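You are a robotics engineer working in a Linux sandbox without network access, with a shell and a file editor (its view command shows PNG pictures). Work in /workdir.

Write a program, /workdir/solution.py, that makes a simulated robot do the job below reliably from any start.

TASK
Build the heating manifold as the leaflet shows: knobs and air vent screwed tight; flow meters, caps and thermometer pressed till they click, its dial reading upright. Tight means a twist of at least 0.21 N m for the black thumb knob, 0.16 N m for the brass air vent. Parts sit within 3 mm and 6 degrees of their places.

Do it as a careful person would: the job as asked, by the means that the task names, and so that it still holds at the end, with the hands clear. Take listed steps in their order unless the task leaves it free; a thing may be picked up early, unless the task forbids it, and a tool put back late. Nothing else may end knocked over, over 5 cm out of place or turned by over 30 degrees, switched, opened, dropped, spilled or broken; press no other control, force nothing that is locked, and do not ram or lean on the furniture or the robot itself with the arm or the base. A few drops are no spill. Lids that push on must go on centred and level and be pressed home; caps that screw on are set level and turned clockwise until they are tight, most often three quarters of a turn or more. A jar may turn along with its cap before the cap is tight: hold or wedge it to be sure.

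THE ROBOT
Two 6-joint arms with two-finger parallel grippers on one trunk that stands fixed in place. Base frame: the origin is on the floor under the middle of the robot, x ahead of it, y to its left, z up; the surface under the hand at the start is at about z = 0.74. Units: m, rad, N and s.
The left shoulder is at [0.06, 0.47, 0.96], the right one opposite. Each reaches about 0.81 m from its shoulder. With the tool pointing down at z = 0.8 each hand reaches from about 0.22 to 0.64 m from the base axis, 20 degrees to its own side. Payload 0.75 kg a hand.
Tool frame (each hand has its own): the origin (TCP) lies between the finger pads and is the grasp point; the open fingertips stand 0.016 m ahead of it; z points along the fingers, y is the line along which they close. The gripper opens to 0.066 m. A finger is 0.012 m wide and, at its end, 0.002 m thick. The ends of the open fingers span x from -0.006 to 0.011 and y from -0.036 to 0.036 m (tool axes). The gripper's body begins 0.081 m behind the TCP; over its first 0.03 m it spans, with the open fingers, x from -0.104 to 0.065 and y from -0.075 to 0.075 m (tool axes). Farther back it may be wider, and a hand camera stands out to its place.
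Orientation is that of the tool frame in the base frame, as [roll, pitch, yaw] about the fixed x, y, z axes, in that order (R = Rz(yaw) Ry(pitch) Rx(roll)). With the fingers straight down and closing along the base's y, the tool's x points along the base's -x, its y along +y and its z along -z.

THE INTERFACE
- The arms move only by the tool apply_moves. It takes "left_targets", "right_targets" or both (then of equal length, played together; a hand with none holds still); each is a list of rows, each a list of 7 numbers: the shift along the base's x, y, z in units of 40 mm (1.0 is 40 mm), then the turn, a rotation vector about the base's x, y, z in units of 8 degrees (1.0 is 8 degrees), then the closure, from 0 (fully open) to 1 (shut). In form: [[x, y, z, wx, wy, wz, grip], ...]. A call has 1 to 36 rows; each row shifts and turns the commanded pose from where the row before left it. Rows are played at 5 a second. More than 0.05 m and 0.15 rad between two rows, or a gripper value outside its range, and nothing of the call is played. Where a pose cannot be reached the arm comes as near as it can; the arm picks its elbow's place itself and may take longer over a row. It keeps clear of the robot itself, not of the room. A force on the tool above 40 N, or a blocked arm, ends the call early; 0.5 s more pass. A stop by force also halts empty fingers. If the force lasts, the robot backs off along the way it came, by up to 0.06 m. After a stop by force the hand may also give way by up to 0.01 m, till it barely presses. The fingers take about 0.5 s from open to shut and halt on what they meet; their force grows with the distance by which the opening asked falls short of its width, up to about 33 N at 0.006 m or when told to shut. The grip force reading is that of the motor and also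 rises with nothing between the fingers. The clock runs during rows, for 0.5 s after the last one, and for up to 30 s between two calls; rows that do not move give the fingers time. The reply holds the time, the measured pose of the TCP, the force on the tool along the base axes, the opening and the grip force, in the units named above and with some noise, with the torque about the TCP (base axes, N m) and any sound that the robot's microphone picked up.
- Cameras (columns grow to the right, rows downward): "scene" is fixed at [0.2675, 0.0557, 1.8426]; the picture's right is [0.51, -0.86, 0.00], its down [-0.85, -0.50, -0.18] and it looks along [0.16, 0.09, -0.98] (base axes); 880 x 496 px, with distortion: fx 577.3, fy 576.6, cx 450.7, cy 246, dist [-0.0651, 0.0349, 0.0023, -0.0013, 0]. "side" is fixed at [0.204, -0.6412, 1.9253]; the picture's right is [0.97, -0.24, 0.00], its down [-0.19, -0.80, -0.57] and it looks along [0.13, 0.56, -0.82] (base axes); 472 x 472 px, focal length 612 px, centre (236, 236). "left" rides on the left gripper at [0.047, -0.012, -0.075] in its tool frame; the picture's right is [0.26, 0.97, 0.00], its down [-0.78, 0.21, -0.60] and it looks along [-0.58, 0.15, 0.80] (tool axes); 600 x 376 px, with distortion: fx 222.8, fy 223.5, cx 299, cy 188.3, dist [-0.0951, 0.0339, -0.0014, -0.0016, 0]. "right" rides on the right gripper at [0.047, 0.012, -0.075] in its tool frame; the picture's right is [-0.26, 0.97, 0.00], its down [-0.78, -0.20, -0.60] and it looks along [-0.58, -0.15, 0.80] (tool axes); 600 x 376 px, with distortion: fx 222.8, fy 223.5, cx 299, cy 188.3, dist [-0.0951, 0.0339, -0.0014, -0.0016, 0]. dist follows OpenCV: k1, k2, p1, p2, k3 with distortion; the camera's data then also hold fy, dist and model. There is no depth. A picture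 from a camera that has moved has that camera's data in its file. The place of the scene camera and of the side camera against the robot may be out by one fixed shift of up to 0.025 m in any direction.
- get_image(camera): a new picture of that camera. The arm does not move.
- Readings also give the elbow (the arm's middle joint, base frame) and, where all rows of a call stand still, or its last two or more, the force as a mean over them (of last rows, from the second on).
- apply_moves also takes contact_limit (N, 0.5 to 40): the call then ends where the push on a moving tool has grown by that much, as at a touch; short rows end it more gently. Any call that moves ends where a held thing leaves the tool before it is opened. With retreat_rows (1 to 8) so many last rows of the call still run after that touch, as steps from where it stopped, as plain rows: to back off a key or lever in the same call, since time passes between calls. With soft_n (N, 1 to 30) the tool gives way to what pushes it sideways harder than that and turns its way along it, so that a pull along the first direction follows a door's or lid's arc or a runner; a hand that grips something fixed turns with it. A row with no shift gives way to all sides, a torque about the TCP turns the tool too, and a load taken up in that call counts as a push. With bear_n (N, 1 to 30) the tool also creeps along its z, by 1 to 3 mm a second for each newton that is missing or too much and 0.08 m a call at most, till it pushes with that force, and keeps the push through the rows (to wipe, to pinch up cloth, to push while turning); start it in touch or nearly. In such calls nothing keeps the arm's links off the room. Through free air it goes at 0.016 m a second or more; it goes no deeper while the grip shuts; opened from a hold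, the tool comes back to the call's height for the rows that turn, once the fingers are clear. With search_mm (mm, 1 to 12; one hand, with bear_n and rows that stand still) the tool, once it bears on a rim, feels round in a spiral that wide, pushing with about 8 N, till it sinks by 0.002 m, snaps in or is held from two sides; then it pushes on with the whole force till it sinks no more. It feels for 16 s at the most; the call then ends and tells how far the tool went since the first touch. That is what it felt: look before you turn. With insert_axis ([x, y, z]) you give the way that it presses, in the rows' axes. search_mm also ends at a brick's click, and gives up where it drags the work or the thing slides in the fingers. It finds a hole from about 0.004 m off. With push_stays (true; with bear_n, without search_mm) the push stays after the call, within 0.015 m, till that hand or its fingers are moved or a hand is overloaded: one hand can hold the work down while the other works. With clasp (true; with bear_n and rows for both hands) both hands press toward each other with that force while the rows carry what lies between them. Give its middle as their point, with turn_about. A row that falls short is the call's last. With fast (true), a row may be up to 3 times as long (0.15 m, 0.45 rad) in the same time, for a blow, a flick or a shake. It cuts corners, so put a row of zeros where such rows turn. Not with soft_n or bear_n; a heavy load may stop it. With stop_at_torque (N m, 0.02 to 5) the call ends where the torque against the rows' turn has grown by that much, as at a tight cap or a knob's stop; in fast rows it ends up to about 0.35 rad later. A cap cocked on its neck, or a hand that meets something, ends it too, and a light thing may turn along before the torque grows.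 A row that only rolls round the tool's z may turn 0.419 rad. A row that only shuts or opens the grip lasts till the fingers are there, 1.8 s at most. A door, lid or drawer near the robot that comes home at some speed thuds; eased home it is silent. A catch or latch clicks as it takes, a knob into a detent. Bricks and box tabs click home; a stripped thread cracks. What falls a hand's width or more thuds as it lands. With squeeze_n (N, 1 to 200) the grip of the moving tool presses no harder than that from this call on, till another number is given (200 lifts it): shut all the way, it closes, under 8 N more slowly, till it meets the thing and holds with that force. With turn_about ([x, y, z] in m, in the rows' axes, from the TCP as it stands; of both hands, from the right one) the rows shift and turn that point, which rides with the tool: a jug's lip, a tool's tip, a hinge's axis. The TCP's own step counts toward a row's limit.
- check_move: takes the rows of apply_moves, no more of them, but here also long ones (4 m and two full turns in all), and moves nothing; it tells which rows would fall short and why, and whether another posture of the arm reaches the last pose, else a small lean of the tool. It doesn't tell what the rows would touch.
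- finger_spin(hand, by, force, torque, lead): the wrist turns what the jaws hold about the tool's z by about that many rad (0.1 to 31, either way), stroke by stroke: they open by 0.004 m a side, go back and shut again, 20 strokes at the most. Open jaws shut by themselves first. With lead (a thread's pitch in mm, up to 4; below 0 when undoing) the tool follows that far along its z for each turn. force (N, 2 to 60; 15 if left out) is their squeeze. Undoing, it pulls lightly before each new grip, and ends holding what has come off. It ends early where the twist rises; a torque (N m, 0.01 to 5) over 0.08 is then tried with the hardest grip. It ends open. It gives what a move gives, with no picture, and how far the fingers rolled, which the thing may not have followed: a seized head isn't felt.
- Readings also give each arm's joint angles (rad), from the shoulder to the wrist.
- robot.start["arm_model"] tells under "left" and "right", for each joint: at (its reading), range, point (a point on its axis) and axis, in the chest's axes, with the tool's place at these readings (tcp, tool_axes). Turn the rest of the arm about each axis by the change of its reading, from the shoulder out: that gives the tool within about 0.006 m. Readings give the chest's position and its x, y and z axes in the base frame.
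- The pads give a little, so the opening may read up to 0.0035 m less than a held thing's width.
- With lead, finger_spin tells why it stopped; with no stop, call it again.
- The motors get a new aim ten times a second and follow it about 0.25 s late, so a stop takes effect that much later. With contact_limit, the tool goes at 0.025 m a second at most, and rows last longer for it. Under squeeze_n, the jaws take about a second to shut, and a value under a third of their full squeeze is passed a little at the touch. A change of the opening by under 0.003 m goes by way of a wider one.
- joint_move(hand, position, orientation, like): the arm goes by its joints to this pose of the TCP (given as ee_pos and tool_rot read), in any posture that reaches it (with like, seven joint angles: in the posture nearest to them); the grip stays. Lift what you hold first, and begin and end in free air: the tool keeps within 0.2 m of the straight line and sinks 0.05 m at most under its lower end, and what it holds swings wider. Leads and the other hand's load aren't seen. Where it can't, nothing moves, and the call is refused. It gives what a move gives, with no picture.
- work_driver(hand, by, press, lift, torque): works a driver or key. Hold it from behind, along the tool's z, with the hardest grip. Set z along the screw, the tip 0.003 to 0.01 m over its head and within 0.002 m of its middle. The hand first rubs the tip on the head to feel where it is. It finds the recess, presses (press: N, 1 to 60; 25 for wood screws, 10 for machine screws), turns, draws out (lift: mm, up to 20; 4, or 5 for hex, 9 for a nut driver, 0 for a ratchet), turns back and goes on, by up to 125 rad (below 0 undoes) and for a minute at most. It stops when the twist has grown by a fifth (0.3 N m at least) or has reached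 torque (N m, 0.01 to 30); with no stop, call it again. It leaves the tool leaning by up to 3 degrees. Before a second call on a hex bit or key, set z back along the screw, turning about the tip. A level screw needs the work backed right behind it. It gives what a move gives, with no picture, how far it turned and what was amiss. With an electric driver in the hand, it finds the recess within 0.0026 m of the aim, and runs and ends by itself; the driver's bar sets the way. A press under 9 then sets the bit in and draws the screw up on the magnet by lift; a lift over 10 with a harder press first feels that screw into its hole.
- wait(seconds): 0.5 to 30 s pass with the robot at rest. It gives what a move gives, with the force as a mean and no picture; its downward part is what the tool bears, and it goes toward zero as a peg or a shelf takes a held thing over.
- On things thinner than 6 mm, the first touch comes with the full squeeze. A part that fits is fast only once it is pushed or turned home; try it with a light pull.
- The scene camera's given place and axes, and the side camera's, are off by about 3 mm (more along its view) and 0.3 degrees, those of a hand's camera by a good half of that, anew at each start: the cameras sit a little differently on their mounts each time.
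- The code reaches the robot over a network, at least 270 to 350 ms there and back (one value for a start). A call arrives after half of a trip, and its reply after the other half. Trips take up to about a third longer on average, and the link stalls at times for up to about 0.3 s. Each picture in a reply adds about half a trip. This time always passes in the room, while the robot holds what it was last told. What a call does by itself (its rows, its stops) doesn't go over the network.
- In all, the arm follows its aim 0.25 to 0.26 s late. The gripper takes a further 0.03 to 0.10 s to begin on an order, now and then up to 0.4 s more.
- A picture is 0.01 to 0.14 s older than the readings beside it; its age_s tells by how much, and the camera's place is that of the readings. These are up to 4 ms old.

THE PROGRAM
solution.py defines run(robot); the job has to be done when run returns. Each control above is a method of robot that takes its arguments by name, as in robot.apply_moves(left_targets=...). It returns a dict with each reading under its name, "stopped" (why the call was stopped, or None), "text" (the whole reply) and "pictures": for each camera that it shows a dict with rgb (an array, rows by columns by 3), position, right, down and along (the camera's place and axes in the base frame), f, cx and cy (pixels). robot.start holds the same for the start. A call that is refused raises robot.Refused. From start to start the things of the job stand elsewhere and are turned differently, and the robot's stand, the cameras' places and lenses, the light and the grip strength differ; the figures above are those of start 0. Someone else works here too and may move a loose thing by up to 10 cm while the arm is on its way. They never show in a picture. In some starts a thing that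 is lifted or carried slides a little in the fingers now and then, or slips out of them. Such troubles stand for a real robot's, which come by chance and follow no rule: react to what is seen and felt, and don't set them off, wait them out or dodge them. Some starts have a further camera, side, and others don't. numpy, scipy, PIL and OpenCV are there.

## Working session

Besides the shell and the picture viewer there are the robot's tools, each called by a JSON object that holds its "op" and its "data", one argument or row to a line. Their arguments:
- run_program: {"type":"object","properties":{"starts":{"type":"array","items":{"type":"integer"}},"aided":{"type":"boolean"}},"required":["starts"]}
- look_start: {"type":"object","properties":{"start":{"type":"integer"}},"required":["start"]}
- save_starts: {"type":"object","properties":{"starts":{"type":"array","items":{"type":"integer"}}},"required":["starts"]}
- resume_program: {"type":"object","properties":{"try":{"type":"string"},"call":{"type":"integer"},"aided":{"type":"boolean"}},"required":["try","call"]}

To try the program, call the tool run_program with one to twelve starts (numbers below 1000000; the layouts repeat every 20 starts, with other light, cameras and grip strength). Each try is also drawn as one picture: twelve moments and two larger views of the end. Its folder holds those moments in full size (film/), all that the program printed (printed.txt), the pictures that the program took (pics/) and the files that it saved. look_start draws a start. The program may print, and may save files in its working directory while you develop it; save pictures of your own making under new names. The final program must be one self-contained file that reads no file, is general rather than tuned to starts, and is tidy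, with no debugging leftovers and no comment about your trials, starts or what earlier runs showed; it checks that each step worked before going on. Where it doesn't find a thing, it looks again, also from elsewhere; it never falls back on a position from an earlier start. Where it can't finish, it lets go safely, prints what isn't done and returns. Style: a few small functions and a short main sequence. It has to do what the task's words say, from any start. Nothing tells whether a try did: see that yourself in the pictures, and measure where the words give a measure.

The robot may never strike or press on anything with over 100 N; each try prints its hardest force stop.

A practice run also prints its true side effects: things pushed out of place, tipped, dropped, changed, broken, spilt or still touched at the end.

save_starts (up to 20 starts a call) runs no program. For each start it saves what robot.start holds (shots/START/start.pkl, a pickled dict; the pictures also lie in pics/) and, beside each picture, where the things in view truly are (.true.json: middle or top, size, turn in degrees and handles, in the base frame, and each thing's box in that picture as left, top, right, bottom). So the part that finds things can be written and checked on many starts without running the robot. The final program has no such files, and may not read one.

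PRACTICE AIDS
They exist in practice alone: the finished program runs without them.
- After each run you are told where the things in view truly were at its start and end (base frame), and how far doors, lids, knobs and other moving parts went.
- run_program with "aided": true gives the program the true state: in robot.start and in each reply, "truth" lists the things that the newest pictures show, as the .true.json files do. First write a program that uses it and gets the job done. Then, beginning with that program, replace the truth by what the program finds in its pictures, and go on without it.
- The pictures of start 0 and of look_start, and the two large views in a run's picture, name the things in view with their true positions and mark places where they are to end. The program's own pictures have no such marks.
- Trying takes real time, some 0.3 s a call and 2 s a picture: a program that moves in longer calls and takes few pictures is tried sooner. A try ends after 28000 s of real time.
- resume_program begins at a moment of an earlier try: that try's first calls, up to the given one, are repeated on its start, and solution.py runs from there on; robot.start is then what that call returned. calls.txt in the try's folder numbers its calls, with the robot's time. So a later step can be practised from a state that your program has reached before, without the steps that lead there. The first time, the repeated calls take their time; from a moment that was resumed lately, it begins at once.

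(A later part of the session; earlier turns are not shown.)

{"op": "run_program", "data": {
  "starts": [0,20,40,60,80],
  "aided": true
}}

```text
start 0: the program ran to its end; ended at 517 s after 292 calls; force stops 1, the hardest at 40 N; side effects: mf knob0 is still touched; picture: runs/018_start0/film.png
truly, at the start (base frame, m): red-banded supply bar middle [0.374, 0.113, 0.762], turned -92.0 degrees; blue-banded return bar middle [0.29, 0.049, 0.762], turned -86.0 degrees; clamp bridge middle [0.331, -0.21, 0.747], turned 17.0 degrees; clamp bridge middle [0.5, -0.119, 0.747], turned 98.0 degrees; brass valve insert middle [0.367, 0.492, 0.754], turned -83.0 degrees; brass valve insert middle [0.518, 0.265, 0.754], turned -8.0 degrees; brass valve insert middle [0.428, 0.056, 0.754], turned -10.0 degrees; brass valve insert middle [0.468, 0.516, 0.754], turned -95.0 degrees; black thumb knob middle [0.644, -0.203, 0.749], turned 107.0 degrees; black thumb knob middle [0.64, -0.092, 0.749], turned -36.0 degrees; flow meter middle [0.255, 0.349, 0.769], turned 24.0 degrees; blue valve cap middle [0.515, -0.217, 0.757], turned -168.0 degrees; flow meter middle [0.271, 0.276, 0.769], turned 14.0 degrees; blue valve cap middle [0.639, 0.044, 0.757], turned -170.0 degrees; flow meter middle [0.286, 0.43, 0.769], turned -91.0 degrees; blue valve cap middle [0.41, -0.175, 0.757], turned -148.0 degrees
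truly, at the end (base frame, m): red-banded supply bar middle [0.556, 0.1, 0.786], turned -90.0 degrees; blue-banded return bar middle [0.482, 0.099, 0.786], turned -90.0 degrees; clamp bridge middle [0.331, -0.21, 0.747], turned 17.0 degrees; clamp bridge middle [0.526, -0.022, 0.794], turned 90.0 degrees; brass valve insert middle [0.367, 0.492, 0.754], turned -83.0 degrees; brass valve insert middle [0.518, 0.265, 0.754], turned -8.0 degrees; brass valve insert middle [0.428, 0.056, 0.754], turned -10.0 degrees; brass valve insert middle [0.468, 0.516, 0.754], turned -95.0 degrees; black thumb knob middle [0.526, -0.022, 0.814], turned 176.0 degrees; black thumb knob middle [0.64, -0.092, 0.749], turned -36.0 degrees; flow meter middle [0.255, 0.349, 0.769], turned 24.0 degrees; blue valve cap middle [0.515, -0.217, 0.757], turned -168.0 degrees; flow meter middle [0.271, 0.276, 0.769], turned 14.0 degrees; blue valve cap middle [0.639, 0.044, 0.757], turned -170.0 degrees; flow meter middle [0.286, 0.43, 0.769], turned -91.0 degrees; blue valve cap middle [0.41, -0.175, 0.757], turned -148.0 degrees
ay([-10.4, -11.2,   1.3]), [0.69, -0.07, 0.07]) w 28.8
fit knob 0.69 1.0 (525.3 -21.3 807.4 | lean -0.1 0.5 yaw 0.0) [-0.1 -0.2 -0.2 | -0.5 -0.1 0.0]
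  settle True 9 [-0.9 -0.3 -2.4 | -0.1 -0.1 -0.0]
4 turned 77 [525.6 -19.5 824.7] (array([-8.6, -9.2,  3.1]), [0.78, 0.07, 0.13]) w 28.7
fit knob 0.68 1.0 (525.4 -21.3 807.5 | lean 0.2 0.4 yaw -0.0) [0.1 0.0 0.1 | -0.4 0.2 0.0]
  settle False 6 [-0.4 0.6 5.2 | -0.1 -0.4 0.1]
5 turned 76 [524.8 -19.5 817.4] (array([-10. , -10.7,   5.4]), [0.54, -0.02, 0.11]) w 28.3
fit knob 0.7 1.0 (525.6 -21.4 807.1 | lean -0.1 0.4 yaw 0.0) [0.2 -0.1 -0.4 | -0.4 -0.1 0.0]
  settle True 4 [-0.1 -0.3 -0.3 | -0.2 -0.4 0.1]
6 turned 76 [525.1 -19.8 822.5] (array([-8.5, -8.9,  6.6]), [0.57, 0.06, 0.11]) w 28.8
fit knob 0.71 1.0 (525.6 -21.3 806.9 | lean -0.1 0.4 yaw 0.0) [0.0 0.1 -0.2 | -0.4 -0.1 0.0]
  settle True 3 [0.5 0.7 1.1 | -0.7 -0.8 0.1]
7 turned 76 [524.7 -19.6 822. ] (array([-12.3, -13.4,   7.9]), [0.61, -0.04, 0.13]) w 28.1
fit knob 0.76 1.0 (525.5 -20.9 806.6 | lean 0.2 0.4 yaw -0.0) [-0.1 0.4 -0.4 | -0.4 0.2 -0.0]
  settle True 6 [-0.2 -0.5 0.8 | -0.5 -0.0 0.1]
8 turned 76 [526.2 -19.3 820.7] (array([ -8.9, -11. ,   4.2]), [0.64, 0.01, 0.08]) w 28.8
fit knob 0.72 1.0 (525.7 -20.6 806.2 | lean -0.1 0.2 yaw 0.0) [0.2 0.3 -0.4 | -0.2 -0.1 -0.0]
  settle True 1 [0.3 -0.3 1.1 | 0.6 -1.4 -0.4]
9 turned 77 [526.2 -19.4 820.1] (array([-11.9, -12.8,   3.5]), [0.83, 0.15, 0.08]) w 28.0
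fit knob 0.79 1.0 (525.7 -20.6 806.0 | lean 0.1 0.1 yaw -0.0) [0.1 0.0 -0.2 | -0.1 0.1 -0.0]
  settle True 3 [0.5 0.6 1.5 | 0.6 0.4 -0.0]
10 turned 76 [525.  -19.5 819.7] (array([-8.2, -9.4,  6.2]), [0.57, -0.03, 0.1]) w 29.1
fit knob 0.74 1.0 (525.7 -20.8 805.7 | lean -0.2 0.1 yaw 0.0) [-0.0 -0.2 -0.2 | -0.1 -0.2 0.0]
  settle True 6 [0.6 0.4 0.0 | -0.0 -0.5 0.2]
11 turned 76 [526.3 -19.6 820.8] (array([-10. , -11.2,   7.4]), [0.54, 0.11, 0.09]) w 28.5
fit knob 0.67 1.0 (525.5 -21.0 805.4 | lean -0.3 0.4 yaw 0.0) [-0.2 -0.2 -0.3 | -0.4 -0.3 0.0]
  settle True 2 [0.4 0.2 0.1 | -0.7 -0.5 -0.5]
12 turned 77 [524.3 -19.7 820.3] (array([-10. , -11.5,   6.6]), [0.51, -0.08, 0.1]) w 28.4
fit knob 0.66 1.0 (525.6 -20.9 805.3 | lean 0.1 0.2 yaw -0.0) [0.1 0.1 -0.1 | -0.2 0.1 -0.0]
  settle True 2 [-0.1 -0.3 2.2 | -0.3 -0.5 0.1]
13 turned 76 [524.9 -19.5 818.6] (array([-7.3, -8.8,  0.1]), [0.69, 0.03, 0.11]) w 28.8
fit knob 0.67 1.0 (525.5 -21.0 805.5 | lean 0.1 0.4 yaw -0.0) [-0.1 -0.1 0.2 | -0.4 0.1 0.0]
  settle False 6 [0.9 -0.0 4.4 | -0.5 -0.5 0.1]

start 20: the program ran to its end; ended at 272 s after 159 calls; force stops 2, the hardest at 57 N; side effects: none; picture: runs/018_start20/film.png
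truly, at the start (base frame, m): red-banded supply bar middle [0.374, 0.113, 0.762], turned -92.0 degrees; blue-banded return bar middle [0.29, 0.049, 0.762], turned -86.0 degrees; clamp bridge middle [0.331, -0.21, 0.747], turned 17.0 degrees; clamp bridge middle [0.5, -0.119, 0.747], turned 98.0 degrees; brass valve insert middle [0.367, 0.492, 0.754], turned -83.0 degrees; brass valve insert middle [0.518, 0.265, 0.754], turned -8.0 degrees; brass valve insert middle [0.428, 0.056, 0.754], turned -10.0 degrees; brass valve insert middle [0.468, 0.516, 0.754], turned -95.0 degrees; black thumb knob middle [0.644, -0.203, 0.749], turned 107.0 degrees; black thumb knob middle [0.64, -0.092, 0.749], turned -36.0 degrees; flow meter middle [0.255, 0.349, 0.769], turned 24.0 degrees; blue valve cap middle [0.515, -0.217, 0.757], turned -168.0 degrees; flow meter middle [0.271, 0.276, 0.769], turned 14.0 degrees; blue valve cap middle [0.639, 0.044, 0.757], turned -170.0 degrees; flow meter middle [0.286, 0.43, 0.769], turned -91.0 degrees; blue valve cap middle [0.41, -0.175, 0.757], turned -148.0 degrees
truly, at the end (base frame, m): red-banded supply bar middle [0.376, 0.112, 0.762], turned -92.0 degrees; blue-banded return bar middle [0.299, 0.054, 0.762], turned -88.0 degrees; clamp bridge middle [0.331, -0.21, 0.747], turned 17.0 degrees; clamp bridge middle [0.5, -0.119, 0.747], turned 98.0 degrees; brass valve insert middle [0.304, 0.138, 0.786], turned -142.0 degrees; brass valve insert middle [0.518, 0.265, 0.754], turned -8.0 degrees; brass valve insert middle [0.428, 0.056, 0.754], turned -10.0 degrees; brass valve insert middle [0.468, 0.516, 0.754], turned -95.0 degrees; black thumb knob middle [0.644, -0.203, 0.749], turned 107.0 degrees; black thumb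 knob middle [0.64, -0.092, 0.749], turned -36.0 degrees; flow meter middle [0.255, 0.349, 0.769], turned 24.0 degrees; blue valve cap middle [0.515, -0.217, 0.757], turned -168.0 degrees; flow meter middle [0.386, 0.196, 0.801], turned 17.0 degrees; blue valve cap middle [0.639, 0.044, 0.757], turned -170.0 degrees; flow meter middle [0.286, 0.43, 0.769], turned -91.0 degrees; blue valve cap middle [0.307, 0.054, 0.788], turned -121.0 degrees
  travel miss [1.9 -1.8 -4.4 | -0.4 0.2 -0.1] [ 0.67  0.35  1.93  0.08  0.51 -0.03]
fit cap 0.68 1.0 (407.3 -173.4 741.1 | lean -0.1 0.1 yaw 0.0) [-2.7 1.6 1.1 | -0.1 -0.1 0.0]
  down [0.8 0.4 -0.7 | -0.3 -0.4 0.1]
fit cap 0.76 1.0 (406.8 -172.6 740.3 | lean -0.2 0.1 yaw 0.0) [-0.5 0.8 -0.8 | 0.1 -0.1 0.0]
  settle True 1 [0.4 -0.6 -1.0 | -0.7 -0.6 0.0]
  shut 27.5 24.3 (array([0.7, 0. , 3.5]), [-0.15, 0.13, 0.05])
  lift [0.9 0.6 2.3 | 0.3 -0.5 -0.0] 27.5 (array([ 0.7,  1.2, -6.2]), [0.1, -0.22, 0.05])
inhand cap 0.75 0.95 (405.7 -171.9 797.6 | lean -0.1 0.3 yaw 0.3) [0.2 1.9 0.1 | 0.1 -0.4 0.2] w 27.5
  travel miss [-0.6 -0.9 2.0 | 0.1 -0.2 -0.1] [ 1.09  0.59  1.35  0.09  0.86 -0.03]
inhand cap 0.66 0.96 (304.0 41.9 830.9 | lean 0.4 0.5 yaw 25.1) [-0.0 -0.3 -0.0 | -0.2 0.0 0.5] w 27.5
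ref 0.64 0.51 chi 2 [-0.5 0.8 -0.4 | 0.2 0.0 -0.1]
  creep [-0.3 -0.3 0.2 | 0.3 -0.5 -0.2]
inhand cap 0.67 0.96 (304.4 43.5 821.6 | lean 0.5 0.1 yaw 24.7) [-0.0 -0.1 0.1 | 0.1 -0.0 0.2] w 27.5
ref 0.64 0.48 chi 1 [-0.6 0.8 -0.0 | 0.2 0.0 -0.0]
  settle True 5 [-0.4 -0.4 1.9 | -0.0 -0.6 -0.4]
near [0.5 0.3 27.6 | 0.3 0.5 0.1] (array([0.9, 1.8, 3. ]), [-0.17, 0.19, -0.04]) w 27.5
      [152 t=262] apply_moves stopped in row 5 (right hand): it sank and bears again, or is held from two sides; the commanded pose is now the measured one | the right tool went since the first touch: [0.0005, 0.0014, -0.0123] | heard: snap | stopped in row 5 (right hand): it sank and bears again, or is held from two sides; the commanded pose is now the measured one
bear 10 [1.1 3.1 -12.7 | 0.8 0.4 0.4] (array([-0.6, -0.6,  5.5]), [-0.06, 0.03, 0.0]) w 27.4
bear 20 [4.2 11.3 -13.5 | 2.8 -0.8 0.6] (array([-2.4, -4.6, 12.1]), [-0.34, -0.01, 0.05]) w 27.4
bear 30 [7.2 18.2 -14.8 | 4.5 -1.5 0.7] (array([ -6.9, -13.6,  26.2]), [-0.46, -0.07, 0.06]) w 27.4
inhand cap 0.62 0.93 (310.3 59.4 772.1 | lean -0.5 -0.3 yaw 25.4) [-0.7 -2.2 2.1 | -4.3 0.8 0.3] w 27.4
fit cap 0.38 1.0 (303.8 48.4 778.1 | lean 0.1 0.8 yaw 24.4) [-0.0 4.3 -7.5 | -1.0 0.1 -0.0]
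   truth {'name': 'blue valve cap', 'centre': [0.515, -0.217, 0.757], 'size': [0.028, 0.028, 0.035], 'yaw': -168.0, 'tilt': 0, 'foot_top_z': [0.74, 0.775]}
   truth {'name': 'blue valve cap', 'centre': [0.639, 0.044, 0.757], 'size': [0.028, 0.028, 0.035], 'yaw': -170.0, 'tilt': 0, 'foot_top_z': [0.74, 0.775]}
   truth {'name': 'blue valve cap', 'centre': [0.307, 0.054, 0.788], 'size': [0.028, 0.028, 0.035], 'yaw': -121.0, 'tilt': 0, 'foot_top_z': [0.77, 0.805]}

start 40: the program ran to its end; ended at 279 s after 185 calls; force stops 4, the hardest at 43 N; side effects: none; picture: runs/018_start40/film.png
truly, at the start (base frame, m): red-banded supply bar middle [0.374, 0.113, 0.762], turned -92.0 degrees; blue-banded return bar middle [0.29, 0.049, 0.762], turned -86.0 degrees; clamp bridge middle [0.331, -0.21, 0.747], turned 17.0 degrees; clamp bridge middle [0.5, -0.119, 0.747], turned 98.0 degrees; brass valve insert middle [0.367, 0.492, 0.754], turned -83.0 degrees; brass valve insert middle [0.518, 0.265, 0.754], turned -8.0 degrees; brass valve insert middle [0.428, 0.056, 0.754], turned -10.0 degrees; brass valve insert middle [0.468, 0.516, 0.754], turned -95.0 degrees; black thumb knob middle [0.644, -0.203, 0.749], turned 107.0 degrees; black thumb knob middle [0.64, -0.092, 0.749], turned -36.0 degrees; flow meter middle [0.255, 0.349, 0.769], turned 24.0 degrees; blue valve cap middle [0.515, -0.217, 0.757], turned -168.0 degrees; flow meter middle [0.271, 0.276, 0.769], turned 14.0 degrees; blue valve cap middle [0.639, 0.044, 0.757], turned -170.0 degrees; flow meter middle [0.286, 0.43, 0.769], turned -91.0 degrees; blue valve cap middle [0.41, -0.175, 0.757], turned -148.0 degrees
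truly, at the end (base frame, m): red-banded supply bar middle [0.375, 0.115, 0.762], turned -93.0 degrees; blue-banded return bar middle [0.29, 0.044, 0.762], turned -86.0 degrees; clamp bridge middle [0.331, -0.21, 0.747], turned 17.0 degrees; clamp bridge middle [0.5, -0.119, 0.747], turned 98.0 degrees; brass valve insert middle [0.292, 0.128, 0.786], turned -143.0 degrees; brass valve insert middle [0.518, 0.265, 0.754], turned -8.0 degrees; brass valve insert middle [0.428, 0.056, 0.754], turned -10.0 degrees; brass valve insert middle [0.468, 0.516, 0.754], turned -95.0 degrees; black thumb knob middle [0.644, -0.203, 0.749], turned 107.0 degrees; black thumb knob middle [0.64, -0.092, 0.749], turned -36.0 degrees; flow meter middle [0.255, 0.349, 0.769], turned 24.0 degrees; blue valve cap middle [0.515, -0.217, 0.757], turned -168.0 degrees; flow meter middle [0.387, 0.199, 0.8], turned 16.0 degrees; blue valve cap middle [0.639, 0.044, 0.757], turned -170.0 degrees; flow meter middle [0.286, 0.43, 0.769], turned -91.0 degrees; blue valve cap middle [0.329, 0.152, 0.755], turned -24.0 degrees
.6 824.4 | lean 1.3 -1.0 yaw 25.2) [-0.0 0.1 -0.1 | 0.1 0.1 0.2] w 27.599999999999998
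ref 0.6 0.5 chi 1 [-0.1 0.4 0.0 | 0.2 -0.1 -0.0]
  settle True 6 [0.2 0.4 0.3 | 0.2 -0.1 -0.0]
lower 26 [0.1 0.3 25.5 | -0.2 -0.0 0.0] (array([0.2, 1. , 3.3]), [-0.2, 0.16, 0.0])
lower 19 [-0.0 -0.8 18.1 | -0.5 0.2 -0.2] (array([-1. , -1.3,  3.4]), [-0.19, 0.17, 0.01])
lower 0 [0.2 0.3 1.4 | -0.4 0.1 -0.3] (array([-0.1,  0.8,  3.6]), [-0.21, 0.18, -0.01])
push 0 [0.7 1.8 0.6 | -0.0 -0.1 -0.2] (array([-1.9, -3.2,  8.2]), [-0.32, 0.18, 0.06]) w 27.5
push 1 [1.3 4.7 -1.0 | 0.7 -0.5 -0.1] (array([-1.7, -1.7, 11.9]), [-0.41, 0.13, 0.04]) w 27.3
push 2 [2.0 6.7 -2.6 | 1.2 -0.6 0.0] (array([-2.6, -3.8, 15.3]), [-0.39, 0.11, 0.04]) w 27.2
push 3 [3.1 8.8 -4.7 | 1.7 -0.8 0.2] (array([-2.4, -3.3, 17.1]), [-0.43, 0.12, 0.09]) w 27.1
push 4 [4.7 11.4 -7.8 | 2.3 -1.2 0.2] (array([-1.7, -2.4, 18.5]), [-0.43, 0.11, 0.05]) w 27.0
push 5 [5.3 13.2 -11.8 | 2.7 -1.4 0.2] (array([-0.6, -0.1, 18.1]), [-0.3, 0.22, -0.03]) w 27.0
push 6 [6.2 15.2 -12.8 | 3.1 -1.7 0.2] (array([-2.4, -4.2, 22.6]), [-0.3, 0.2, -0.02]) w 27.1
push 7 [7.9 18.4 -15.5 | 3.8 -2.0 0.2] (array([-2.1, -3.9, 23.1]), [-0.25, 0.12, -0.02]) w 27.3
push 8 [8.4 19.5 -16.3 | 3.9 -2.1 0.4] (array([-1.6, -3.2, 26.5]), [-0.24, 0.21, 0.1]) w 27.0
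push 9 [8.5 19.9 -16.4 | 4.1 -2.2 0.6] (array([ -5.1, -11. ,  33. ]), [-0.24, 0.32, 0.19]) w 27.0
      [179 t=268] apply_moves stopped in row 4 (right hand): the force on the tool passed its limit at 40 N (the readings are from after the stop); the commanded pose is now the measured one | stopped in row 4 (right hand): the force on the tool passed its limit at 40 N (the readings are from after the stop); the commanded pose is now the measured one
push 10 [9.0 20.4 -16.0 | 4.2 -2.5 0.8] (array([-1.8, -3.4,  2. ]), [0.2, 0.02, -0.01]) w 27.0
inhand cap 0.34 0.93 (309.6 69.6 818.5 | lean -0.3 -4.2 yaw 25.3) [1.0 3.0 4.1 | 1.4 1.5 -0.0] w 27.0
fit cap 0.09 0.24 (298.2 52.1 793.7 | lean -0.3 0.6 yaw 25.1) [-1.0 3.3 7.9 | -0.8 -0.3 0.0]
   truth {'name': 'blue valve cap', 'centre': [0.515, -0.217, 0.757], 'size': [0.028, 0.028, 0.035], 'yaw': -168.0, 'tilt': 0, 'foot_top_z': [0.74, 0.775]}
   truth {'name': 'blue valve cap', 'centre': [0.639, 0.044, 0.757], 'size': [0.028, 0.028, 0.035], 'yaw': -170.0, 'tilt': 0, 'foot_top_z': [0.74, 0.775]}
   truth {'name': 'blue valve cap', 'centre': [0.329, 0.152, 0.755], 'size': [0.028, 0.028, 0.035], 'yaw': -24.0, 'tilt': 90, 'foot_top_z': [0.735, 0.774]}

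start 60: the program ran to its end; ended at 543 s after 111 calls; force stops 1, the hardest at 40 N; side effects: none; picture: runs/018_start60/film.png
truly, at the start (base frame, m): red-banded supply bar middle [0.374, 0.113, 0.762], turned -92.0 degrees; blue-banded return bar middle [0.29, 0.049, 0.762], turned -86.0 degrees; clamp bridge middle [0.331, -0.21, 0.747], turned 17.0 degrees; clamp bridge middle [0.5, -0.119, 0.747], turned 98.0 degrees; brass valve insert middle [0.367, 0.492, 0.754], turned -83.0 degrees; brass valve insert middle [0.518, 0.265, 0.754], turned -8.0 degrees; brass valve insert middle [0.428, 0.056, 0.754], turned -10.0 degrees; brass valve insert middle [0.468, 0.516, 0.754], turned -95.0 degrees; black thumb knob middle [0.644, -0.203, 0.749], turned 107.0 degrees; black thumb knob middle [0.64, -0.092, 0.749], turned -36.0 degrees; flow meter middle [0.255, 0.349, 0.769], turned 24.0 degrees; blue valve cap middle [0.515, -0.217, 0.757], turned -168.0 degrees; flow meter middle [0.271, 0.276, 0.769], turned 14.0 degrees; blue valve cap middle [0.639, 0.044, 0.757], turned -170.0 degrees; flow meter middle [0.286, 0.43, 0.769], turned -91.0 degrees; blue valve cap middle [0.41, -0.175, 0.757], turned -148.0 degrees
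truly, at the end (base frame, m): red-banded supply bar middle [0.372, 0.101, 0.762], turned -94.0 degrees; blue-banded return bar middle [0.292, 0.044, 0.762], turned -86.0 degrees; clamp bridge middle [0.331, -0.21, 0.747], turned 17.0 degrees; clamp bridge middle [0.5, -0.119, 0.747], turned 98.0 degrees; brass valve insert middle [0.367, 0.492, 0.754], turned -83.0 degrees; brass valve insert middle [0.518, 0.265, 0.754], turned -8.0 degrees; brass valve insert middle [0.428, 0.056, 0.754], turned -10.0 degrees; brass valve insert middle [0.468, 0.516, 0.754], turned -95.0 degrees; black thumb knob middle [0.644, -0.203, 0.749], turned 107.0 degrees; black thumb knob middle [0.64, -0.092, 0.749], turned -36.0 degrees; flow meter middle [0.255, 0.349, 0.769], turned 24.0 degrees; blue valve cap middle [0.515, -0.217, 0.757], turned -168.0 degrees; flow meter middle [0.271, 0.276, 0.769], turned 14.0 degrees; blue valve cap middle [0.639, 0.044, 0.757], turned -170.0 degrees; flow meter middle [0.286, 0.43, 0.769], turned -91.0 degrees; blue valve cap middle [0.41, -0.175, 0.757], turned -148.0 degrees
t thermometer 0.69 1.0 (636.7 278.9 741.1 | lean 0.2 0.3 yaw 0.0) [-0.5 -0.1 0.7 | -0.2 0.0 0.0]
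  settle True 2 [-0.5 -0.6 -0.1 | -0.5 0.0 -0.2]
  shut 34.5 31.4 (array([-1.5,  0.4,  2.2]), [0.01, 0.22, 0.05])
  lift [-0.0 1.6 1.1 | 0.3 -0.1 0.3] 34.5 (array([ 3.5, -1.5, -6.5]), [0.01, -0.23, -0.02])
inhand thermometer 0.61 0.98 (637.4 278.4 799.4 | lean -0.8 0.3 yaw 0.8) [0.9 1.4 -0.2 | 0.3 -1.1 1.1] w 34.5
  travel miss [-4.1 -3.5 -11.1 | 0.4 0.6 -0.6] [ 1.01  0.26  1.97 -0.02  0.55  0.  ]
inhand thermometer 0.71 0.97 (292.6 90.0 807.8 | lean 0.7 1.2 yaw -39.9) [-0.1 -0.0 0.1 | 0.1 0.0 0.3] w 34.2
ref 0.68 0.5 chi 3 [-0.4 -0.2 -0.6 | -0.2 -0.1 -0.1]
  creep [-0.8 0.1 -0.4 | 1.0 -0.1 -0.0]
inhand thermometer 0.71 0.97 (294.6 90.4 797.7 | lean 0.2 1.1 yaw -39.6) [-0.3 0.2 0.2 | 0.0 0.3 0.9] w 34.2
ref 0.67 0.48 chi 3 [-0.1 -0.3 -0.3 | -0.3 -0.2 -0.1]
  settle True 2 [0.4 -0.2 0.7 | 0.7 -0.2 0.2]
lower 23 [0.2 0.1 23.4 | -0.8 0.1 -0.1] (array([ 0. , -0.2,  2.9]), [0.16, 0.06, -0.01])
lower 16 [0.4 -0.7 17.3 | -0.9 0.0 -0.1] (array([ 0.2, -1.3,  3.5]), [0.23, 0.08, -0.03])
lower 10 [0.4 -0.5 10.3 | -1.0 0.1 0.4] (array([ 0.7, -1.7,  3.8]), [0.18, 0.1, -0.07])
push 0 [1.0 -1.8 8.5 | -1.4 -0.1 0.5] (array([-2.4,  4.1, 14.5]), [0.35, 0.09, -0.01]) w 34.2
push 1 [2.7 -4.4 8.4 | -2.0 -0.5 0.3] (array([-4.6,  7.4, 21.4]), [0.41, 0.09, -0.02]) w 34.2
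push 2 [4.2 -6.4 8.3 | -2.5 -0.9 0.3] (array([-8. , 11.9, 28.2]), [0.38, 0.06, -0.06]) w 34.2
push 3 [5.8 -9.3 6.2 | -3.2 -1.4 0.2] (array([-7.6, 12.8, 32.4]), [0.27, 0.13, -0.08]) w 34.2
push 4 [6.0 -10.8 -1.1 | -3.3 -1.5 0.2] (array([-5.7,  8.9, 28.6]), [0.16, 0.13, -0.04]) w 32.0
push 5 [7.1 -12.5 -3.9 | -3.6 -1.7 0.3] (array([-5.3,  8.7, 31.2]), [0.23, 0.09, -0.07]) w 31.5
push 6 [7.9 -13.7 -9.8 | -3.8 -1.7 0.1] (array([-5.4,  8.5, 30.1]), [0.21, 0.01, -0.09]) w 30.0
      [105 t=532] apply_moves stopped in row 3 (left hand): the force on the tool passed its limit at 40 N (the readings are from after the stop); the commanded pose is now the measured one | stopped in row 3 (left hand): the force on the tool passed its limit at 40 N (the readings are from after the stop); the commanded pose is now the measured one
push 7 [8.3 -14.3 -9.5 | -4.0 -1.8 0.2] (array([-1.4,  0.7,  2.3]), [-0.1, -0.26, 0.01]) w 30.0
inhand thermometer 0.5 0.83 (294.5 87.4 786.3 | lean 6.7 -8.8 yaw -39.7) [-3.9 7.4 0.2 | 11.9 7.7 0.4] w 30.0
fit thermometer 0.74 0.96 (295.6 86.4 775.0 | lean 0.7 -1.5 yaw -40.4) [0.8 -3.0 11.1 | 1.7 0.8 0.0]

start 80: the program ran to its end; ended at 479 s after 270 calls; force stops 5, the hardest at 40 N; side effects: mf knob0 is still touched; picture: runs/018_start80/film.png
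truly, at the start (base frame, m): red-banded supply bar middle [0.374, 0.113, 0.762], turned -92.0 degrees; blue-banded return bar middle [0.29, 0.049, 0.762], turned -86.0 degrees; clamp bridge middle [0.331, -0.21, 0.747], turned 17.0 degrees; clamp bridge middle [0.5, -0.119, 0.747], turned 98.0 degrees; brass valve insert middle [0.367, 0.492, 0.754], turned -83.0 degrees; brass valve insert middle [0.518, 0.265, 0.754], turned -8.0 degrees; brass valve insert middle [0.428, 0.056, 0.754], turned -10.0 degrees; brass valve insert middle [0.468, 0.516, 0.754], turned -95.0 degrees; black thumb knob middle [0.644, -0.203, 0.749], turned 107.0 degrees; black thumb knob middle [0.64, -0.092, 0.749], turned -36.0 degrees; flow meter middle [0.255, 0.349, 0.769], turned 24.0 degrees; blue valve cap middle [0.515, -0.217, 0.757], turned -168.0 degrees; flow meter middle [0.271, 0.276, 0.769], turned 14.0 degrees; blue valve cap middle [0.639, 0.044, 0.757], turned -170.0 degrees; flow meter middle [0.286, 0.43, 0.769], turned -91.0 degrees; blue valve cap middle [0.41, -0.175, 0.757], turned -148.0 degrees
truly, at the end (base frame, m): red-banded supply bar middle [0.556, 0.099, 0.786], turned -90.0 degrees; blue-banded return bar middle [0.482, 0.1, 0.786], turned -90.0 degrees; clamp bridge middle [0.331, -0.21, 0.747], turned 17.0 degrees; clamp bridge middle [0.526, -0.022, 0.794], turned 91.0 degrees; brass valve insert middle [0.367, 0.492, 0.754], turned -83.0 degrees; brass valve insert middle [0.518, 0.265, 0.754], turned -8.0 degrees; brass valve insert middle [0.428, 0.056, 0.754], turned -10.0 degrees; brass valve insert middle [0.468, 0.516, 0.754], turned -95.0 degrees; black thumb knob middle [0.526, -0.022, 0.814], turned -172.0 degrees; black thumb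 knob middle [0.64, -0.092, 0.749], turned -36.0 degrees; flow meter middle [0.255, 0.349, 0.769], turned 24.0 degrees; blue valve cap middle [0.515, -0.217, 0.757], turned -168.0 degrees; flow meter middle [0.271, 0.276, 0.769], turned 14.0 degrees; blue valve cap middle [0.639, 0.044, 0.757], turned -170.0 degrees; flow meter middle [0.286, 0.43, 0.769], turned -91.0 degrees; blue valve cap middle [0.41, -0.175, 0.757], turned -148.0 degrees
(array([-7.6, -9.1,  7.1]), [0.74, 0.09, 0.07]) w 28.3
fit knob 0.7 1.0 (524.9 -20.8 807.2 | lean 0.0 0.2 yaw 0.0) [0.0 -0.2 -0.5 | -0.2 0.0 0.0]
  settle True 1 [-0.3 -0.3 0.0 | -0.4 -1.3 0.1]
4 turned 77 [526.3 -19.9 823.2] (array([-10.3, -11.2,   3.2]), [0.69, -0.07, 0.13]) w 29.0
fit knob 0.74 1.0 (524.9 -20.7 807.1 | lean 0.1 0.2 yaw -0.0) [0.0 0.2 -0.1 | -0.2 0.1 -0.0]
  settle True 3 [0.2 -0.1 0.2 | 0.3 0.2 -0.1]
5 turned 76 [525.2 -19.8 822.3] (array([-5.9, -7.4,  4.5]), [0.61, -0.05, 0.07]) w 28.9
fit knob 0.73 1.0 (525.2 -20.7 806.6 | lean -0.2 0.3 yaw 0.0) [0.3 -0.1 -0.4 | -0.3 -0.2 0.0]
  settle True 2 [-0.2 -0.4 0.6 | -0.2 -0.3 -0.2]
6 turned 77 [526.3 -19.6 822.1] (array([ -8.8, -10.3,   1.3]), [0.75, -0.12, 0.06]) w 28.3
fit knob 0.71 1.0 (525.2 -20.9 806.6 | lean -0.4 0.3 yaw 0.0) [0.0 -0.1 -0.1 | -0.3 -0.4 0.0]
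  settle False 8 [0.9 -0.3 3.8 | -0.2 0.3 -0.1]
7 turned 77 [525.6 -19.8 818.3] (array([ -8.2, -10.1,   3.9]), [0.65, 0.05, 0.13]) w 29.0
fit knob 0.69 1.0 (525.3 -21.0 806.2 | lean -0.3 0.3 yaw 0.0) [0.1 -0.1 -0.3 | -0.3 -0.3 0.0]
  settle True 6 [0.2 -0.0 -0.1 | 0.2 0.2 0.1]
8 turned 76 [525.6 -19.8 821.4] (array([ -7.8, -10.1,   4.1]), [0.83, -0.02, 0.1]) w 28.1
fit knob 0.64 1.0 (525.0 -21.3 806.3 | lean 0.0 0.4 yaw -0.0) [-0.3 -0.3 0.1 | -0.4 0.0 -0.0]
  settle True 1 [0.3 0.3 1.1 | 0.4 -1.1 -0.5]
9 turned 77 [525.7 -19.9 820.3] (array([-10.4, -11.6,   2.8]), [0.68, 0.03, 0.09]) w 28.7
fit knob 0.64 1.0 (525.0 -21.6 806.1 | lean -0.1 0.9 yaw 0.0) [-0.0 -0.3 -0.2 | -0.9 -0.1 0.0]
  settle True 2 [-0.2 0.6 -0.6 | 0.1 -0.6 -0.0]
10 turned 77 [524.7 -19.7 822.5] (array([-6.8, -7.1,  7.7]), [0.53, 0.22, 0.04]) w 28.3
fit knob 0.67 1.0 (524.7 -21.5 806.0 | lean -0.1 0.9 yaw 0.0) [-0.2 0.1 -0.1 | -0.9 -0.1 -0.0]
  settle True 1 [0.5 0.6 -0.3 | -0.1 -1.4 -0.1]
11 turned 77 [524.6 -19.9 821.6] (array([-10.5, -11.4,   3.5]), [0.83, -0.04, 0.11]) w 28.7
fit knob 0.65 1.0 (524.8 -21.7 806.1 | lean -0.1 1.1 yaw 0.0) [0.1 -0.3 0.1 | -1.1 -0.1 0.0]
  settle True 3 [0.7 -0.4 -1.0 | -0.6 -0.8 0.2]
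12 turned 76 [524.8 -19.8 822.4] (array([-7.3, -8.8,  6.7]), [0.6, 0.02, 0.08]) w 28.7
fit knob 0.65 1.0 (525.0 -21.5 805.6 | lean 0.0 0.6 yaw 0.0) [0.2 0.2 -0.5 | -0.6 0.0 0.0]
  settle True 3 [-0.2 0.7 -0.7 | -0.1 -0.1 0.2]
13 turned 76 [524.3 -20.  821.5] (array([-8.6, -8.5,  7.5]), [0.53, 0.01, 0.11]) w 28.2
fit knob 0.66 1.0 (524.8 -21.4 805.3 | lean 0.0 0.7 yaw -0.0) [-0.1 0.1 -0.2 | -0.7 0.0 -0.0]
  settle True 2 [0.4 -0.1 0.2 | -0.3 -0.8 0.1]
```

```bash
cd /workdir && cut -c1-260 runs/018_start20/printed.txt | grep -v -e '^cal' -e travel -e truth -e '^  down' -e '^  creep' -e '^ref' | head -60; echo =======; cut -c1-200 runs/018_start40/printed.txt | grep -e push -e lower -e heard -e FAIL -e stopped -e shut| head -42
```

```text
fit supply bar 0.62 0.89 (382.6 111.6 740.3 | lean -0.5 0.3 yaw -1.9) [1.1 -1.1 0.3 | -0.3 -0.5 0.1]
fit flow meter 0.6 1.0 (271.4 274.2 740.3 | lean -0.1 -0.1 yaw -0.0) [0.4 -1.8 0.3 | 0.1 -0.1 -0.0]
fit flow meter 0.57 1.0 (271.2 273.8 739.9 | lean -0.3 0.0 yaw -0.0) [-0.2 -0.4 -0.4 | -0.1 -0.1 -0.0]
  settle True 3 [-0.6 0.5 -0.1 | 0.7 0.2 0.0]
  shut 13.6 24.0 (array([0.5, 0. , 4.4]), [0.1, 0.17, 0.03])
  lift [2.5 -2.1 3.3 | -0.4 -0.6 -0.1] 13.6 (array([-0. , -1. , -7.2]), [-0.14, -0.17, -0.03])
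inhand flow meter 0.54 0.96 (268.3 275.5 796.9 | lean 0.0 2.0 yaw -0.2) [-0.5 -0.3 0.7 | -2.4 -0.3 -0.3] w 13.6
inhand flow meter 0.55 0.96 (386.8 196.7 805.4 | lean -0.8 -0.9 yaw 1.9) [0.2 0.3 0.3 | 0.4 -0.8 -0.3] w 13.6
inhand flow meter 0.54 0.95 (385.6 195.5 798.0 | lean -3.4 0.9 yaw 3.0) [1.1 -0.5 1.3 | -1.6 -3.5 0.3] w 13.6
  settle True 3 [0.0 -0.6 1.4 | 0.0 0.5 -0.0]
near [0.1 -0.4 12.6 | -0.1 -0.2 0.1] (array([-5.1,  3.7,  1.5]), [0.19, 0.12, 0.0]) w 13.6
      [42 t=69] apply_moves stopped in row 5 (left hand): it sank and bears again, or is held from two sides; the commanded pose is now the measured one | the left tool went since the first touch: [0.002, -0.0014, -0.0077] | stopped in row 5 (left hand): it sa
bear 10 [4.4 -4.0 3.7 | -0.8 -1.2 0.2] (array([-2.7,  2.6,  8.3]), [-0.2, -0.14, 0.03]) w 13.6
bear 20 [13.1 -7.6 3.3 | -1.9 -3.0 0.5] (array([-3.4,  3.7, 15.2]), [0.26, 0.34, 0.04]) w 13.6
bear 30 [22.5 -10.1 -2.6 | -3.0 -4.2 1.4] (array([-4.5,  6.7, 26.2]), [0.09, 0.35, 0.1]) w 13.8
inhand flow meter 0.48 0.95 (399.7 193.4 775.9 | lean 7.3 -7.1 yaw 4.1) [-8.5 7.6 5.8 | 10.2 11.7 -0.2] w 13.799999999999999
fit flow meter 0.62 1.0 (385.6 195.2 772.8 | lean -0.1 -0.1 yaw 2.5) [1.0 -1.1 0.0 | 0.1 -0.0 0.0]
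fit return bar 0.63 0.99 (298.5 47.2 740.8 | lean -0.5 0.2 yaw 3.8) [1.0 -2.3 0.8 | -0.2 -0.5 -0.2]
fit insert 0.6 1.0 (366.3 492.4 739.7 | lean 0.1 -0.1 yaw 0.0) [-0.7 0.4 -0.3 | 0.1 0.1 -0.0]
fit insert 0.61 1.0 (366.8 492.4 739.5 | lean 0.2 -0.1 yaw 0.0) [0.6 -0.0 -0.2 | 0.1 0.1 0.0]
  settle True 2 [0.0 0.0 0.2 | -0.1 0.6 0.2]
  shut 17.4 23.9 (array([0.8, 0.3, 1.7]), [0.02, -0.09, -0.06])
  lift [2.6 1.5 1.9 | 0.1 -0.2 0.2] 17.4 (array([ 0.6, -0.1, -7.8]), [-0.02, -0.22, 0.01])
inhand insert 0.64 0.83 (365.4 491.2 797.4 | lean 1.6 0.4 yaw -0.4) [0.6 0.0 -0.2 | -0.4 1.4 -0.1] w 17.4
inhand insert 0.65 0.86 (293.0 131.4 806.2 | lean -0.8 0.4 yaw -59.9) [-0.2 0.4 0.7 | -0.3 -0.5 -0.0] w 17.4
inhand insert 0.63 0.88 (291.3 131.4 798.7 | lean -0.5 0.8 yaw -59.9) [-0.4 0.2 0.6 | -0.5 -0.2 -0.1] w 17.4
  settle True 5 [-0.1 0.3 0.0 | 0.3 0.3 -0.1]
near [-0.8 1.6 10.2 | 0.4 0.2 0.0] (array([-1.2,  0.7,  2.4]), [0.22, 0.07, -0.04]) w 17.4
      [81 t=147] apply_moves None | the left tool went since the first touch: [0.0027, 0.0001, -0.0001]
bear 10 [3.1 -0.8 2.8 | -0.4 -0.2 0.4] (array([-0.3, -0.2, 10.6]), [-0.07, 0.08, 0.01]) w 17.5
bear 20 [5.8 -3.9 2.7 | -1.1 -0.8 0.2] (array([-5.3,  6.6, 22.8]), [0.35, 0.38, 0.03]) w 17.5
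      [83 t=151] apply_moves stopped in row 5 (left hand): the force on the tool passed its limit at 40 N (the readings are from after the stop); the commanded pose is now the measured one | stopped in row 5 (left hand): the force on the tool passed its limit 
bear 30 [8.3 -7.0 2.9 | -1.9 -1.6 -0.0] (array([-8. , 11. , 32.1]), [0.18, 0.21, 0.01]) w 17.5
inhand insert 0.6 0.96 (302.1 123.6 776.9 | lean -3.2 1.9 yaw -59.7) [0.7 0.1 0.2 | 0.1 -1.6 -0.0] w 17.5
fit insert 0.33 1.0 (293.0 132.5 781.0 | lean 0.3 0.3 yaw -59.6) [0.7 1.5 7.1 | -0.1 0.3 0.0]
fit return bar 0.62 0.99 (305.3 41.5 740.8 | lean -0.3 0.1 yaw 3.1) [1.8 -1.9 0.8 | -0.1 -0.3 0.1]
fit insert 0.64 1.0 (518.3 265.0 740.9 | lean -0.0 -0.0 yaw -0.0) [0.3 0.0 0.9 | 0.0 -0.0 -0.0]
fit insert 0.65 1.0 (518.6 264.9 740.4 | lean 0.0 -0.0 yaw -0.0) [0.3 -0.1 -0.5 | 0.0 0.0 -0.0]
      [102 t=177] apply_moves stopped in row 3 (left hand): the force on the tool passed its limit at 57 N (the readings are from after the stop); the commanded pose is now the measured one | stopped in row 3 (left hand): the force on the tool passed its limit
  settle False 1 [0.8 0.4 -24.1 | -0.3 1.5 1.6]
  shut 0.1 18.9 (array([-2.1,  0.6,  0.3]), [-0.15, -0.21, 0.01])
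FAILED AssertionError('empty')
fit return bar 0.61 0.99 (305.2 41.3 740.8 | lean -0.3 0.1 yaw 3.1) [1.7 -2.1 0.8 | -0.1 -0.3 0.1]
fit return bar 0.63 0.99 (304.9 43.3 741.7 | lean -0.6 -0.0 yaw 3.1) [1.4 -0.1 0.9 | 0.0 -0.6 0.1]
fit cap 0.68 1.0 (407.3 -173.4 741.1 | lean -0.1 0.1 yaw 0.0) [-2.7 1.6 1.1 | -0.1 -0.1 0.0]
fit cap 0.76 1.0 (406.8 -172.6 740.3 | lean -0.2 0.1 yaw 0.0) [-0.5 0.8 -0.8 | 0.1 -0.1 0.0]
  settle True 1 [0.4 -0.6 -1.0 | -0.7 -0.6 0.0]
  shut 27.5 24.3 (array([0.7, 0. , 3.5]), [-0.15, 0.13, 0.05])
  lift [0.9 0.6 2.3 | 0.3 -0.5 -0.0] 27.5 (array([ 0.7,  1.2, -6.2]), [0.1, -0.22, 0.05])
inhand cap 0.75 0.95 (405.7 -171.9 797.6 | lean -0.1 0.3 yaw 0.3) [0.2 1.9 0.1 | 0.1 -0.4 0.2] w 27.5
inhand cap 0.66 0.96 (304.0 41.9 830.9 | lean 0.4 0.5 yaw 25.1) [-0.0 -0.3 -0.0 | -0.2 0.0 0.5] w 27.5
inhand cap 0.67 0.96 (304.4 43.5 821.6 | lean 0.5 0.1 yaw 24.7) [-0.0 -0.1 0.1 | 0.1 -0.0 0.2] w 27.5
  settle True 5 [-0.4 -0.4 1.9 | -0.0 -0.6 -0.4]
near [0.5 0.3 27.6 | 0.3 0.5 0.1] (array([0.9, 1.8, 3. ]), [-0.17, 0.19, -0.04]) w 27.5
      [152 t=262] apply_moves stopped in row 5 (right hand): it sank and bears again, or is held from two sides; the commanded pose is now the measured one | the right tool went since the first touch: [0.0005, 0.0014, -0.0123] | heard: snap | stopped in row 5 
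bear 10 [1.1 3.1 -12.7 | 0.8 0.4 0.4] (array([-0.6, -0.6,  5.5]), [-0.06, 0.03, 0.0]) w 27.4
bear 20 [4.2 11.3 -13.5 | 2.8 -0.8 0.6] (array([-2.4, -4.6, 12.1]), [-0.34, -0.01, 0.05]) w 27.4
bear 30 [7.2 18.2 -14.8 | 4.5 -1.5 0.7] (array([ -6.9, -13.6,  26.2]), [-0.46, -0.07, 0.06]) w 27.4
inhand cap 0.62 0.93 (310.3 59.4 772.1 | lean -0.5 -0.3 yaw 25.4) [-0.7 -2.2 2.1 | -4.3 0.8 0.3] w 27.4
fit cap 0.38 1.0 (303.8 48.4 778.1 | lean 0.1 0.8 yaw 24.4) [-0.0 4.3 -7.5 | -1.0 0.1 -0.0]
=======
  shut 13.2 31.6 (array([-1.4,  2.2,  3.6]), [-0.21, -0.16, 0.01])
lower 13 [1.4 -0.3 14.3 | -0.0 -0.3 0.1] (array([-0.9,  0.7,  2.8]), [0.15, 0.22, 0.04])
lower 6 [0.9 -0.1 7.2 | 0.0 -0.2 0.1] (array([-2.2,  1.4,  6. ]), [-0.03, -0.03, 0.01])
lower 0 [1.1 -0.5 1.1 | 0.1 -0.1 0.2] (array([-0.7,  0.2,  5. ]), [0.16, 0.26, -0.01])
      [48 t=72] apply_moves None | heard: snap
push 0 [3.9 -1.3 0.1 | -0.3 -0.5 0.2] (array([-5.5,  4.7, 16.9]), [0.23, 0.34, -0.02]) w 13.2
push 1 [7.1 -3.7 -0.1 | -0.9 -1.4 0.2] (array([-5.5,  5.7, 23.5]), [0.22, 0.33, -0.03]) w 13.2
push 2 [10.6 -5.5 -0.2 | -1.7 -1.9 0.4] (array([-6.6,  6.2, 28.4]), [0.13, 0.38, -0.02]) w 13.2
push 3 [12.1 -6.6 -4.8 | -1.9 -2.1 0.3] (array([-8.1,  6.4, 29.2]), [0.14, 0.26, -0.03]) w 13.1
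      [52 t=79] apply_moves stopped in row 5 (left hand): the force on the tool passed its limit at 40 N (the readings are from after the stop); the commanded pose is now the measured one | stopped in
push 4 [14.2 -8.1 -4.7 | -2.2 -2.6 0.5] (array([-10.7,  10.6,  37.5]), [-0.29, -0.12, 0.0]) w 13.2
  shut 17.4 32.5 (array([-1.6,  0.2,  2.6]), [0.03, -0.28, -0.08])
lower 12.5 [1.0 -1.4 14.0 | 0.4 -0.7 -0.2] (array([-1.2,  0.8,  3.4]), [0.23, 0.08, -0.02])
lower 5.5 [1.6 -1.7 7.5 | 0.5 -0.6 -0.1] (array([-0.9,  2.4,  5.9]), [0.12, 0.16, 0.04])
lower 0 [1.1 -0.8 2.1 | 0.6 -0.4 0.2] (array([-0.8,  2.4,  7.5]), [-0.06, -0.24, -0.04])
push 0 [1.5 -1.8 1.8 | 0.3 -0.5 0.3] (array([-5.3,  8. , 22.2]), [0.45, 0.09, 0.0]) w 17.5
push 1 [3.7 -4.4 1.5 | -0.4 -1.0 0.1] (array([-7.9, 11.1, 31.6]), [0.51, 0.23, 0.02]) w 17.5
      [92 t=139] apply_moves stopped in row 4 (left hand): the force on the tool passed its limit at 40 N (the readings are from after the stop); the commanded pose is now the measured one | stopped i
push 2 [5.4 -7.1 2.0 | -1.0 -1.5 0.1] (array([-0.6,  0.6,  3.1]), [0.04, -0.12, -0.07]) w 17.5
      [112 t=164] apply_moves stopped in row 2 (left hand): the force on the tool passed its limit at 43 N (the readings are from after the stop); the commanded pose is now the measured one | stopped 
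  shut 0.0 24.8 (array([-1.9,  1. ,  0.6]), [-0.06, -0.25, -0.1])
FAILED AssertionError('empty')
  shut 27.6 32.2 (array([-0.9, -1.3,  2.5]), [0.07, -0.01, -0.07])
lower 26 [0.1 0.3 25.5 | -0.2 -0.0 0.0] (array([0.2, 1. , 3.3]), [-0.2, 0.16, 0.0])
lower 19 [-0.0 -0.8 18.1 | -0.5 0.2 -0.2] (array([-1. , -1.3,  3.4]), [-0.19, 0.17, 0.01])
lower 0 [0.2 0.3 1.4 | -0.4 0.1 -0.3] (array([-0.1,  0.8,  3.6]), [-0.21, 0.18, -0.01])
push 0 [0.7 1.8 0.6 | -0.0 -0.1 -0.2] (array([-1.9, -3.2,  8.2]), [-0.32, 0.18, 0.06]) w 27.5
push 1 [1.3 4.7 -1.0 | 0.7 -0.5 -0.1] (array([-1.7, -1.7, 11.9]), [-0.41, 0.13, 0.04]) w 27.3
push 2 [2.0 6.7 -2.6 | 1.2 -0.6 0.0] (array([-2.6, -3.8, 15.3]), [-0.39, 0.11, 0.04]) w 27.2
push 3 [3.1 8.8 -4.7 | 1.7 -0.8 0.2] (array([-2.4, -3.3, 17.1]), [-0.43, 0.12, 0.09]) w 27.1
push 4 [4.7 11.4 -7.8 | 2.3 -1.2 0.2] (array([-1.7, -2.4, 18.5]), [-0.43, 0.11, 0.05]) w 27.0
push 5 [5.3 13.2 -11.8 | 2.7 -1.4 0.2] (array([-0.6, -0.1, 18.1]), [-0.3, 0.22, -0.03]) w 27.0
push 6 [6.2 15.2 -12.8 | 3.1 -1.7 0.2] (array([-2.4, -4.2, 22.6]), [-0.3, 0.2, -0.02]) w 27.1
push 7 [7.9 18.4 -15.5 | 3.8 -2.0 0.2] (array([-2.1, -3.9, 23.1]), [-0.25, 0.12, -0.02]) w 27.3
push 8 [8.4 19.5 -16.3 | 3.9 -2.1 0.4] (array([-1.6, -3.2, 26.5]), [-0.24, 0.21, 0.1]) w 27.0
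push 9 [8.5 19.9 -16.4 | 4.1 -2.2 0.6] (array([ -5.1, -11. ,  33. ]), [-0.24, 0.32, 0.19]) w 27.0
      [179 t=268] apply_moves stopped in row 4 (right hand): the force on the tool passed its limit at 40 N (the readings are from after the stop); the commanded pose is now the measured one | stopped
push 10 [9.0 20.4 -16.0 | 4.2 -2.5 0.8] (array([-1.8, -3.4,  2. ]), [0.2, 0.02, -0.01]) w 27.0
```

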